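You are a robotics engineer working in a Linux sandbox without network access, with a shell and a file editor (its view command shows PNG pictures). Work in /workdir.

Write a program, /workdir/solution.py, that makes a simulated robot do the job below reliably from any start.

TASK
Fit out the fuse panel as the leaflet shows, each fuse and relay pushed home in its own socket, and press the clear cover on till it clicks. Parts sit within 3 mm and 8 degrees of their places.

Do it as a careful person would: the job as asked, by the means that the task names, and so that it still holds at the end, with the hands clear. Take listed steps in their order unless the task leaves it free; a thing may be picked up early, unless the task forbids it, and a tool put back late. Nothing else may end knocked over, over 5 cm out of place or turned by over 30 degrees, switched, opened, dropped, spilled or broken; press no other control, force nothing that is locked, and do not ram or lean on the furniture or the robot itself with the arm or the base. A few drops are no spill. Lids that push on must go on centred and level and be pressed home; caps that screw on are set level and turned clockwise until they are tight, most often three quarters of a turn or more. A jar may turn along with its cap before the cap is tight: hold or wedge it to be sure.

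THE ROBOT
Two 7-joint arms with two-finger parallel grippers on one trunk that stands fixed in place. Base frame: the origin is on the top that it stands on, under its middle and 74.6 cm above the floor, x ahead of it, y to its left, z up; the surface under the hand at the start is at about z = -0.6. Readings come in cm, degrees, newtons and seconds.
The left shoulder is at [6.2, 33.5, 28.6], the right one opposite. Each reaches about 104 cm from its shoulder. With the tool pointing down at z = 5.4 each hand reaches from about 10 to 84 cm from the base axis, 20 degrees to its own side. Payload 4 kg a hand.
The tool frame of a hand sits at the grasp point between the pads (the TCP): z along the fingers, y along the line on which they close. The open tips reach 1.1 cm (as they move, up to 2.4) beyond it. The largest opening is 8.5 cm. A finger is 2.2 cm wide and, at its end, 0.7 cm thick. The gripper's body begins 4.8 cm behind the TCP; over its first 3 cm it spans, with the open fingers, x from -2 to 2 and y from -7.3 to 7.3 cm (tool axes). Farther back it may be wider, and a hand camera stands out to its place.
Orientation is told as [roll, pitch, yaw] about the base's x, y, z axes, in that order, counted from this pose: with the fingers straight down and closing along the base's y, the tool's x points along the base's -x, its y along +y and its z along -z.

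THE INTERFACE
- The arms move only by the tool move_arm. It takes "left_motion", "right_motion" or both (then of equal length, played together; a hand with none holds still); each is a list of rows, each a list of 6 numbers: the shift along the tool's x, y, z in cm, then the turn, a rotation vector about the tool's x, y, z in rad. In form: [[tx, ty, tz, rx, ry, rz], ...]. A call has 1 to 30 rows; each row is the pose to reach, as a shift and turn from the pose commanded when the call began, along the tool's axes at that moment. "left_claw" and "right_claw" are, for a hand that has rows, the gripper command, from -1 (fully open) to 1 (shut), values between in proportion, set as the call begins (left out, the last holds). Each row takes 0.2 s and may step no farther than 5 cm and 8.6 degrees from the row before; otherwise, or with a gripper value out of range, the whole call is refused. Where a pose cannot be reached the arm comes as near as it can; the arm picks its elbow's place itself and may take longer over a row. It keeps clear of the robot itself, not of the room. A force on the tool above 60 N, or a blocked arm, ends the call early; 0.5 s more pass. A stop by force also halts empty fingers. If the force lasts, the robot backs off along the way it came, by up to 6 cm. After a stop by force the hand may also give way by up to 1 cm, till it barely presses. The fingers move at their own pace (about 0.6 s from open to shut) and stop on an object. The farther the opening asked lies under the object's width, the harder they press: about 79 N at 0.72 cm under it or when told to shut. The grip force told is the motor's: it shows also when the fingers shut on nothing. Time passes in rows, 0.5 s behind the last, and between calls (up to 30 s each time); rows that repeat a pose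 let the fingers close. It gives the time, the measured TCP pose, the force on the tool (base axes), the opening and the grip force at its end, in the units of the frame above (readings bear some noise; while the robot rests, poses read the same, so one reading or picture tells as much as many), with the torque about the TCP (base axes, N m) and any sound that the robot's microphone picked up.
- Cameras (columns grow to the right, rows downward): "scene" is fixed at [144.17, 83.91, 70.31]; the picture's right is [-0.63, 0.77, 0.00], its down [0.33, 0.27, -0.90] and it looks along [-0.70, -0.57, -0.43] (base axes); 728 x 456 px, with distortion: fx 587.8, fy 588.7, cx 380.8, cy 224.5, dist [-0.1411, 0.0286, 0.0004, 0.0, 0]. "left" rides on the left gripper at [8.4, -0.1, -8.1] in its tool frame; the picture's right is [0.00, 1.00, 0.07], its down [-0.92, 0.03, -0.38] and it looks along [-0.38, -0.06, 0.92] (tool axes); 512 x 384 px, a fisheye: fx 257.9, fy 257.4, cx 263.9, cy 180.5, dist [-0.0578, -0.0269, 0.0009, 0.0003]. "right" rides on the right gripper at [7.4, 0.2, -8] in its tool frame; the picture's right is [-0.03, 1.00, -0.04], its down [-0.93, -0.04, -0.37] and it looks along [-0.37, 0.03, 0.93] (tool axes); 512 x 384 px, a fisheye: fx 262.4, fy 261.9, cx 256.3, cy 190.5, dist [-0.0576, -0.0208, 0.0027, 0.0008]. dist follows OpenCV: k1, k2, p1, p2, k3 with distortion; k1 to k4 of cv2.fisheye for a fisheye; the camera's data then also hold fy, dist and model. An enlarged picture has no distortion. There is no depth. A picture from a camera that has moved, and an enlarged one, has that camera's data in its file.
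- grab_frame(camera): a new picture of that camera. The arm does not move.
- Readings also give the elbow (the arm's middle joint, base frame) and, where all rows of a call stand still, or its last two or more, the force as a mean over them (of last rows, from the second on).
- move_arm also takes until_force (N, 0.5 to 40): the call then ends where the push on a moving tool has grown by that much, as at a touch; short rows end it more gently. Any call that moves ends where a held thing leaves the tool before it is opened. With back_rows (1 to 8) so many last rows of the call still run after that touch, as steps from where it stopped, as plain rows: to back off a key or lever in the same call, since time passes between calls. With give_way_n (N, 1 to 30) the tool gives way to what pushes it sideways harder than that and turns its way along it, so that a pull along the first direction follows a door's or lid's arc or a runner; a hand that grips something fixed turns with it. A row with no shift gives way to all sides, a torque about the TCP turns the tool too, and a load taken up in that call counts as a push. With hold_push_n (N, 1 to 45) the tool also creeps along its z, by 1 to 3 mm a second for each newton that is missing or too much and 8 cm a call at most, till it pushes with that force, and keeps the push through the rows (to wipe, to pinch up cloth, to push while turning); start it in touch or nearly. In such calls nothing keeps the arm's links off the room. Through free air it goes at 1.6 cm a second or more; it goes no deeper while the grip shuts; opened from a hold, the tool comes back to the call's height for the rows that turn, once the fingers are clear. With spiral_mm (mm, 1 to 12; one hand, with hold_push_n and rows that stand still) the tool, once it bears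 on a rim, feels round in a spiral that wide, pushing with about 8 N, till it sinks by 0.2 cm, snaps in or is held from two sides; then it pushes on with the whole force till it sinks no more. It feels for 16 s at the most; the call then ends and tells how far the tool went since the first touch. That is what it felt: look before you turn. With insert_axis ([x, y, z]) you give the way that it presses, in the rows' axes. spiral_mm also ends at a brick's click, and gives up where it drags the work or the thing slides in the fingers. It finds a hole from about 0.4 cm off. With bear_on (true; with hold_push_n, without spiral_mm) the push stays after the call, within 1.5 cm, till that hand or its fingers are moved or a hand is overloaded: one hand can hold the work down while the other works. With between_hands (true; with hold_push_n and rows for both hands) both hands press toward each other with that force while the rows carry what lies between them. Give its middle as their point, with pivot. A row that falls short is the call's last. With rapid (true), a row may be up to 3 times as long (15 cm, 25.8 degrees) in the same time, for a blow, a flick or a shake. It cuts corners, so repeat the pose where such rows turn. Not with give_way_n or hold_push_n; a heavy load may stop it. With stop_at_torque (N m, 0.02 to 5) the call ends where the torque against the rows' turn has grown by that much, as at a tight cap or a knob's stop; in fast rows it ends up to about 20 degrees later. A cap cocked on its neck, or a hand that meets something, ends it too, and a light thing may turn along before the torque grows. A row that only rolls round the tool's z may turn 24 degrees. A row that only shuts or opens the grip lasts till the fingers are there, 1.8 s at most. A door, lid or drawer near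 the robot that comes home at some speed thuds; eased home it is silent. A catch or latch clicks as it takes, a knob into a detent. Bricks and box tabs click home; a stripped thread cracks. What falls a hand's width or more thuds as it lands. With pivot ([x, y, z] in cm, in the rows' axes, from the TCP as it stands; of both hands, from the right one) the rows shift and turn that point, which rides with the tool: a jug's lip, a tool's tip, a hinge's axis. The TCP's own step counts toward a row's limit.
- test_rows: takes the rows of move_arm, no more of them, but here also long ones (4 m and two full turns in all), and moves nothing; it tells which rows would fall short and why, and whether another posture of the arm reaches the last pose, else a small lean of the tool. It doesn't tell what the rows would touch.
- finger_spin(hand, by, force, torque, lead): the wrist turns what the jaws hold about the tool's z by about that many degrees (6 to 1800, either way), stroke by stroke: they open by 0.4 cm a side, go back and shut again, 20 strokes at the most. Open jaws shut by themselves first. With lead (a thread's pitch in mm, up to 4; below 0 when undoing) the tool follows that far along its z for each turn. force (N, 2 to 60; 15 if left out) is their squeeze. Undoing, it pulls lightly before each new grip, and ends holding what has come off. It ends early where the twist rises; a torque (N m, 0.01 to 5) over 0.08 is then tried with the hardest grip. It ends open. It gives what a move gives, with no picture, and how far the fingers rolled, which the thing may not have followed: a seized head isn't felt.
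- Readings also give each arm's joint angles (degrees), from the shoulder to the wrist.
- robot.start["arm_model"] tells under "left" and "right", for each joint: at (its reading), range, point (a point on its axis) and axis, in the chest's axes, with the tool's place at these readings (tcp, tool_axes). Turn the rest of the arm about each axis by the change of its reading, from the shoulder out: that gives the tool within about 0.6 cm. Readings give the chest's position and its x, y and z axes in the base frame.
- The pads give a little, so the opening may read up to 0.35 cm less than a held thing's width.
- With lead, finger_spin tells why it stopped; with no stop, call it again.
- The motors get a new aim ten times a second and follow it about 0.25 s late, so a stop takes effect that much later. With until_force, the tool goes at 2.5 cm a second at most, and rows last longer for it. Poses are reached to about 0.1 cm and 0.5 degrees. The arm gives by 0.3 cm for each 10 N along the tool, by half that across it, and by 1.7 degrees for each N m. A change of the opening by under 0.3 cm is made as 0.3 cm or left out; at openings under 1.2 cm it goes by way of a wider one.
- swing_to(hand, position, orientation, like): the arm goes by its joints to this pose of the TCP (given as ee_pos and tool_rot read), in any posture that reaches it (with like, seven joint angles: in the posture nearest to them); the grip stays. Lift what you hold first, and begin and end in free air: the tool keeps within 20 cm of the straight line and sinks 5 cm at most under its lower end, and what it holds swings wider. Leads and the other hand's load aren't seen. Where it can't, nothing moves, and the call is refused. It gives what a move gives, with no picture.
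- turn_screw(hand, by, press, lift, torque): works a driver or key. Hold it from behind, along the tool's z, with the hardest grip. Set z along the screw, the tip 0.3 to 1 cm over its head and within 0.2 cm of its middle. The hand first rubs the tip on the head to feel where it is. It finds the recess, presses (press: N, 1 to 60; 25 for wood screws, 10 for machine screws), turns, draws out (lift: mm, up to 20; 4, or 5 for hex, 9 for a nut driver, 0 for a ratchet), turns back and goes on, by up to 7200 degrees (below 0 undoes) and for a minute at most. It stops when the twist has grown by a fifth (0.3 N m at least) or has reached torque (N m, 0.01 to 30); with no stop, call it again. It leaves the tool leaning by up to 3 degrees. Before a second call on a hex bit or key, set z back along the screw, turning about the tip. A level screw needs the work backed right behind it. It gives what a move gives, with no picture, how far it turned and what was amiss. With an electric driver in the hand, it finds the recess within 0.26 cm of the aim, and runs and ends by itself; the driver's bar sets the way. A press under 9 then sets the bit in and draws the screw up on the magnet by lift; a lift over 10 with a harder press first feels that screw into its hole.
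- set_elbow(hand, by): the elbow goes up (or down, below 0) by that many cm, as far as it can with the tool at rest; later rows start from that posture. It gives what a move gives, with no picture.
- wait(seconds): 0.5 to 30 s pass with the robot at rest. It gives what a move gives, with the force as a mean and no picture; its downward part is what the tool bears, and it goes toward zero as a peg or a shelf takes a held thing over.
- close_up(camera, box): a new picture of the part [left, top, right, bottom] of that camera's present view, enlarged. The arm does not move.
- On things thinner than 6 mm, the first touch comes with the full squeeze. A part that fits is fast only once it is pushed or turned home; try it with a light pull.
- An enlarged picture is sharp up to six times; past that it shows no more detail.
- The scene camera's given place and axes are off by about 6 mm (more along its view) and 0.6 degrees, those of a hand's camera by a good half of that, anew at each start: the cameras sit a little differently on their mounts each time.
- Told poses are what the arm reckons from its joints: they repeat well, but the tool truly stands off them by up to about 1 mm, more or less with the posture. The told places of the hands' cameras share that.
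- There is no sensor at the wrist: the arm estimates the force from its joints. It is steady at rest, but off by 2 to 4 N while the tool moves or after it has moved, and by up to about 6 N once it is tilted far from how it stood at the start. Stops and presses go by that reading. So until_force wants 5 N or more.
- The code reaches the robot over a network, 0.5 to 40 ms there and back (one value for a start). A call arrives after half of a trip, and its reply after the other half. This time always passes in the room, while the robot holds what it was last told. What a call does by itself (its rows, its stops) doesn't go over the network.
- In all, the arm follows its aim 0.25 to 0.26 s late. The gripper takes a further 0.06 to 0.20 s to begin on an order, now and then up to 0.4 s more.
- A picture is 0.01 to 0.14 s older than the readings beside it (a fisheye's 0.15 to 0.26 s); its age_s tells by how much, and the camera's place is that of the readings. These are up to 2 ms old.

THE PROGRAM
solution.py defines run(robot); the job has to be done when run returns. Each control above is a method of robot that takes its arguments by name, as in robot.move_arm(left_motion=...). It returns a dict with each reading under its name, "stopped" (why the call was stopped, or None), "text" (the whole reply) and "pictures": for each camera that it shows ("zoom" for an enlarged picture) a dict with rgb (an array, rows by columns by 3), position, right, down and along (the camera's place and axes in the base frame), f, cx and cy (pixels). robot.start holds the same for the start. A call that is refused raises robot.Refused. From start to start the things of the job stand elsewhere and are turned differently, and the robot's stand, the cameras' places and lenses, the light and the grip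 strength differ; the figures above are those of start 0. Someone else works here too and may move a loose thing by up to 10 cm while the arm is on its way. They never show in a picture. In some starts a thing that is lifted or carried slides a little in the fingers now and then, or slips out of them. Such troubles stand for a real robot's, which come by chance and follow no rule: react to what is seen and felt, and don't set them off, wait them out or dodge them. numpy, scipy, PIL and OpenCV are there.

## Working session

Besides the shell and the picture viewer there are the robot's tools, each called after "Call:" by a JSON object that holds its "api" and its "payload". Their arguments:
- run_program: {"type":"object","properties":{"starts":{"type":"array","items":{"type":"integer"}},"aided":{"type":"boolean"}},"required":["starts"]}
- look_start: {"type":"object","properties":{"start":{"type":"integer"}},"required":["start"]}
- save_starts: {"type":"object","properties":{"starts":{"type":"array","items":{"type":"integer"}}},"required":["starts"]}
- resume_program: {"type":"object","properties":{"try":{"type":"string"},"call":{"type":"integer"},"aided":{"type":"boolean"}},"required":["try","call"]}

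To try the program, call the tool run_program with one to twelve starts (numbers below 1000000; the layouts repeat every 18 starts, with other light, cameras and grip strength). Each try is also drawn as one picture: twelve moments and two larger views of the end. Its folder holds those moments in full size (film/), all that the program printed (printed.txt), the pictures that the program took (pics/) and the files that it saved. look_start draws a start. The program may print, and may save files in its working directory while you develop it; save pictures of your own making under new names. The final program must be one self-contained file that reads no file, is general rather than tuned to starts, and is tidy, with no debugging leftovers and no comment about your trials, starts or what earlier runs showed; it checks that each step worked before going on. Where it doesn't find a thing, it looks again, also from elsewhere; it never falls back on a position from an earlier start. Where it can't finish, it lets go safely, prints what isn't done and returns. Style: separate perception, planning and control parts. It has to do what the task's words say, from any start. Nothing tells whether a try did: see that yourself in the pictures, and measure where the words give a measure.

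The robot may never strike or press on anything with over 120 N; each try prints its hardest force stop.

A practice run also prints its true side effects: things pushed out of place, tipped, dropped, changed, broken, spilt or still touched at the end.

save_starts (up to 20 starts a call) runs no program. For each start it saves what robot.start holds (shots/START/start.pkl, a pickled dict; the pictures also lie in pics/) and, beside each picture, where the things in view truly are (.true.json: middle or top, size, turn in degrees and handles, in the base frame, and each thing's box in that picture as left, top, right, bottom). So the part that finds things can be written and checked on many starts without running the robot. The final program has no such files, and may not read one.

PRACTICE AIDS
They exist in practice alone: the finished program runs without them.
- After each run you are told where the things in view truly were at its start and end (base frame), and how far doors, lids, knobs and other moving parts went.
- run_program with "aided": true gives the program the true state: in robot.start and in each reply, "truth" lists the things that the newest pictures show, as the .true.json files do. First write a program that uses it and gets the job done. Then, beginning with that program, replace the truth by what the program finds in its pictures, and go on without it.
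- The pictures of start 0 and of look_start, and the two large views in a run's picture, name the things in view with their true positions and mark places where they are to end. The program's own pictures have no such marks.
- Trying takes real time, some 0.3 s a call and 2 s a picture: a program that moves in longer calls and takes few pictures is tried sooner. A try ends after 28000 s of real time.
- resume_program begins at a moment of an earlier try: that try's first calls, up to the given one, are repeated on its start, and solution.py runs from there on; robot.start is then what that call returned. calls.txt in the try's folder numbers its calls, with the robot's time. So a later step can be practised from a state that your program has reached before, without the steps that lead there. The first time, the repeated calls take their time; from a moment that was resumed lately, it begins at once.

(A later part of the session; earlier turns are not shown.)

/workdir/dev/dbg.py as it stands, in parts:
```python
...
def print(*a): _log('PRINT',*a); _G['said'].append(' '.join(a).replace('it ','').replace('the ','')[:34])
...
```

View /tmp/m.png

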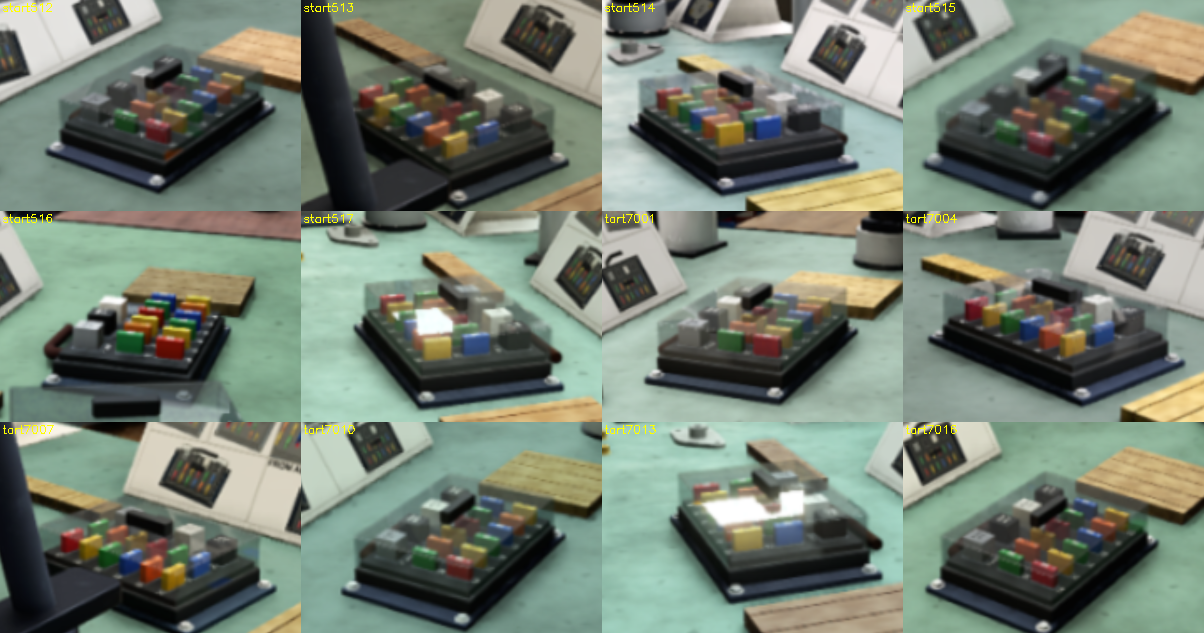

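```bash
cd /workdir && grep -n -i -E "truth|open\(|imwrite|imread|pickle|debug|trial|start [0-9]|earlier run|TODO" solution.py | head -20; python -c "import ast;ast.parse(open('solution.py').read());print('ok')"; sed -n 1,80p solution.py; ls runs | tail -30
```

```text
2247:    def _push_in(self, socket, trial_push):
2256:                  lambda height, push: height < 0 or push > (ENTRY_PUSH if height < ENTRY_DEPTH - 0.16 else trial_push))
2269:        for trial_push, count in ((10, 7), (14, 15), (ENTRY_PUSH, 5)):
2275:            if any(self._push_in(socket @ pose(position=(x, y, 0)), trial_push) for x, y in PROBES[:count]):
ok
"""Fit out the fuse panel: the relays, the fuses by rising rating, then the clear cover.

Lengths are in cm, forces in N, angles in radians unless a name says degrees.
A pose is a 4 x 4 matrix in the robot's base frame.
"""
import collections
import functools
import itertools

import cv2
import numpy as np
from scipy import ndimage
from scipy.optimize import least_squares, linear_sum_assignment
from scipy.sparse import csr_matrix
from scipy.sparse.csgraph import dijkstra
from scipy.spatial.transform import Rotation

X, Y, Z = np.eye(3)
TOOL_DOWN = np.diag([-1.0, 1.0, -1.0])


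class Trouble(Exception):
    """A step did not work out; the message says what was seen or felt."""


# ======================================================================================
# Geometry
# ======================================================================================

def pose(axes=np.eye(3), position=(0.0, 0.0, 0.0)):
    axes, position = np.asarray(axes, float), np.asarray(position, float)
    out = np.zeros(np.broadcast_shapes(axes.shape[:-2], position.shape[:-1]) + (4, 4))
    out[..., :3, :3], out[..., :3, 3], out[..., 3, 3] = axes, position, 1.0
    return out


def inverse(frame):
    return np.linalg.inv(frame)


def shifted(frame, shift):
    """The pose moved by a shift given in base axes."""
    return pose(frame[..., :3, :3], frame[..., :3, 3] + shift)


def transform(frame, points):
    """Points (m, 3) of one or many frames, in the base frame: (..., m, 3)."""
    return np.asarray(points, float) @ np.swapaxes(frame[..., :3, :3], -1, -2) + frame[..., None, :3, 3]


def rotation(vectors):
    vectors = np.array(vectors, float)
    return Rotation.from_rotvec(vectors.reshape(-1, 3)).as_matrix().reshape(vectors.shape[:-1] + (3, 3))


def turn(axis, degrees):
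    return rotation(np.multiply.outer(np.radians(degrees), axis))


def rotation_vector(axes):
    return Rotation.from_matrix(axes).as_rotvec()


def difference(a, b):
    """Distance and angle in degrees between two poses."""
    angle = np.linalg.norm(rotation_vector(a[:3, :3].T @ b[:3, :3]))
    return np.linalg.norm(a[:3, 3] - b[:3, 3]), np.degrees(angle)


def norm(vectors):
    return np.linalg.norm(vectors, axis=-1)


def unit(vectors):
    return vectors / np.maximum(norm(vectors), 1e-9)[..., None]


def grid(*values):
    """All combinations of the values, one to a row."""
    return np.stack(np.meshgrid(*values, indexing="ij"), -1).reshape(-1, len(values)).astype(float)
039_start424
039_start425
040_start100
040_start426
040_start427
040_start428
041_start500
041_start501
041_start502
041_start503
041_start504
041_start505
041_start506
041_start507
041_start508
041_start509
041_start510
041_start511
042_start512
042_start513
042_start514
042_start515
042_start516
042_start517
042_start7001
042_start7004
042_start7007
042_start7010
042_start7013
042_start7016
```

```bash
cd /workdir && rm -r src && cp -r dev/src_v3 src && cmp solution.py dev/final_v3.py && for r in runs/041_* runs/042_*; do echo "== $r"; cut -c1-200 $r/printed.txt | head -14; done
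```

```text
== runs/041_start500
All relays and fuses are home, and the cover is on.
== runs/041_start501
All relays and fuses are home, and the cover is on.
== runs/041_start502
fan: no free way for the arm
fan: the fingers did not close on it
All relays and fuses are home, and the cover is on.
== runs/041_start503
Trying another way: a swing fell short: None
fan: it cannot be brought there as it is held
20 A: the fingers did not close on it
All relays and fuses are home, and the cover is on.
== runs/041_start504
All relays and fuses are home, and the cover is on.
== runs/041_start505
fan: it lies a little differently
fan: it lies a little differently
All relays and fuses are home, and the cover is on.
== runs/041_start506
50 A: the fingers did not close on it
All relays and fuses are home, and the cover is on.
== runs/041_start507
Trying another way: a swing fell short: None
All relays and fuses are home, and the cover is on.
== runs/041_start508
pump: the fingers did not close on it
All relays and fuses are home, and the cover is on.
== runs/041_start509
20 A: the fingers did not close on it
All relays and fuses are home, and the cover is on.
== runs/041_start510
30 A: the fingers did not close on it
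40 A: the fingers did not close on it
40 A: it lies a little differently
60 A: it lies a little differently
60 A: it lies a little differently
All relays and fuses are home, and the cover is on.
== runs/041_start511
All relays and fuses are home, and the cover is on.
== runs/042_start512
30 A: it has slipped out of the fingers
All relays and fuses are home, and the cover is on.
== runs/042_start513
All relays and fuses are home, and the cover is on.
== runs/042_start514
30 A: the fingers did not close on it
All relays and fuses are home, and the cover is on.
== runs/042_start515
All relays and fuses are home, and the cover is on.
== runs/042_start516
fan: it has slipped out of the fingers
fan: it has slipped out of the fingers
fan: the fingers cannot get at it
fan: the fingers cannot get at it
fan: the fingers cannot get at it
fan: the fingers cannot get at it
fan: the fingers cannot get at it
fan: the fingers cannot get at it
30 A: it has slipped out of the fingers
fan: the fingers cannot get at it
fan: the fingers cannot get at it
fan: the fingers cannot get at it
fan: the fingers cannot get at it
fan: the fingers cannot get at it
== runs/042_start517
All relays and fuses are home, and the cover is on.
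== runs/042_start7001
30 A: something is in its way
All relays and fuses are home, and the cover is on.
== runs/042_start7004
20 A: the fingers did not close on it
40 A: it does not stand in its socket
All relays and fuses are home, and the cover is on.
== runs/042_start7007
All relays and fuses are home, and the cover is on.
== runs/042_start7010
All relays and fuses are home, and the cover is on.
== runs/042_start7013
20 A: the fingers did not close on it
All relays and fuses are home, and the cover is on.
== runs/042_start7016
pump: the fingers did not close on it
All relays and fuses are home, and the cover is on.
```

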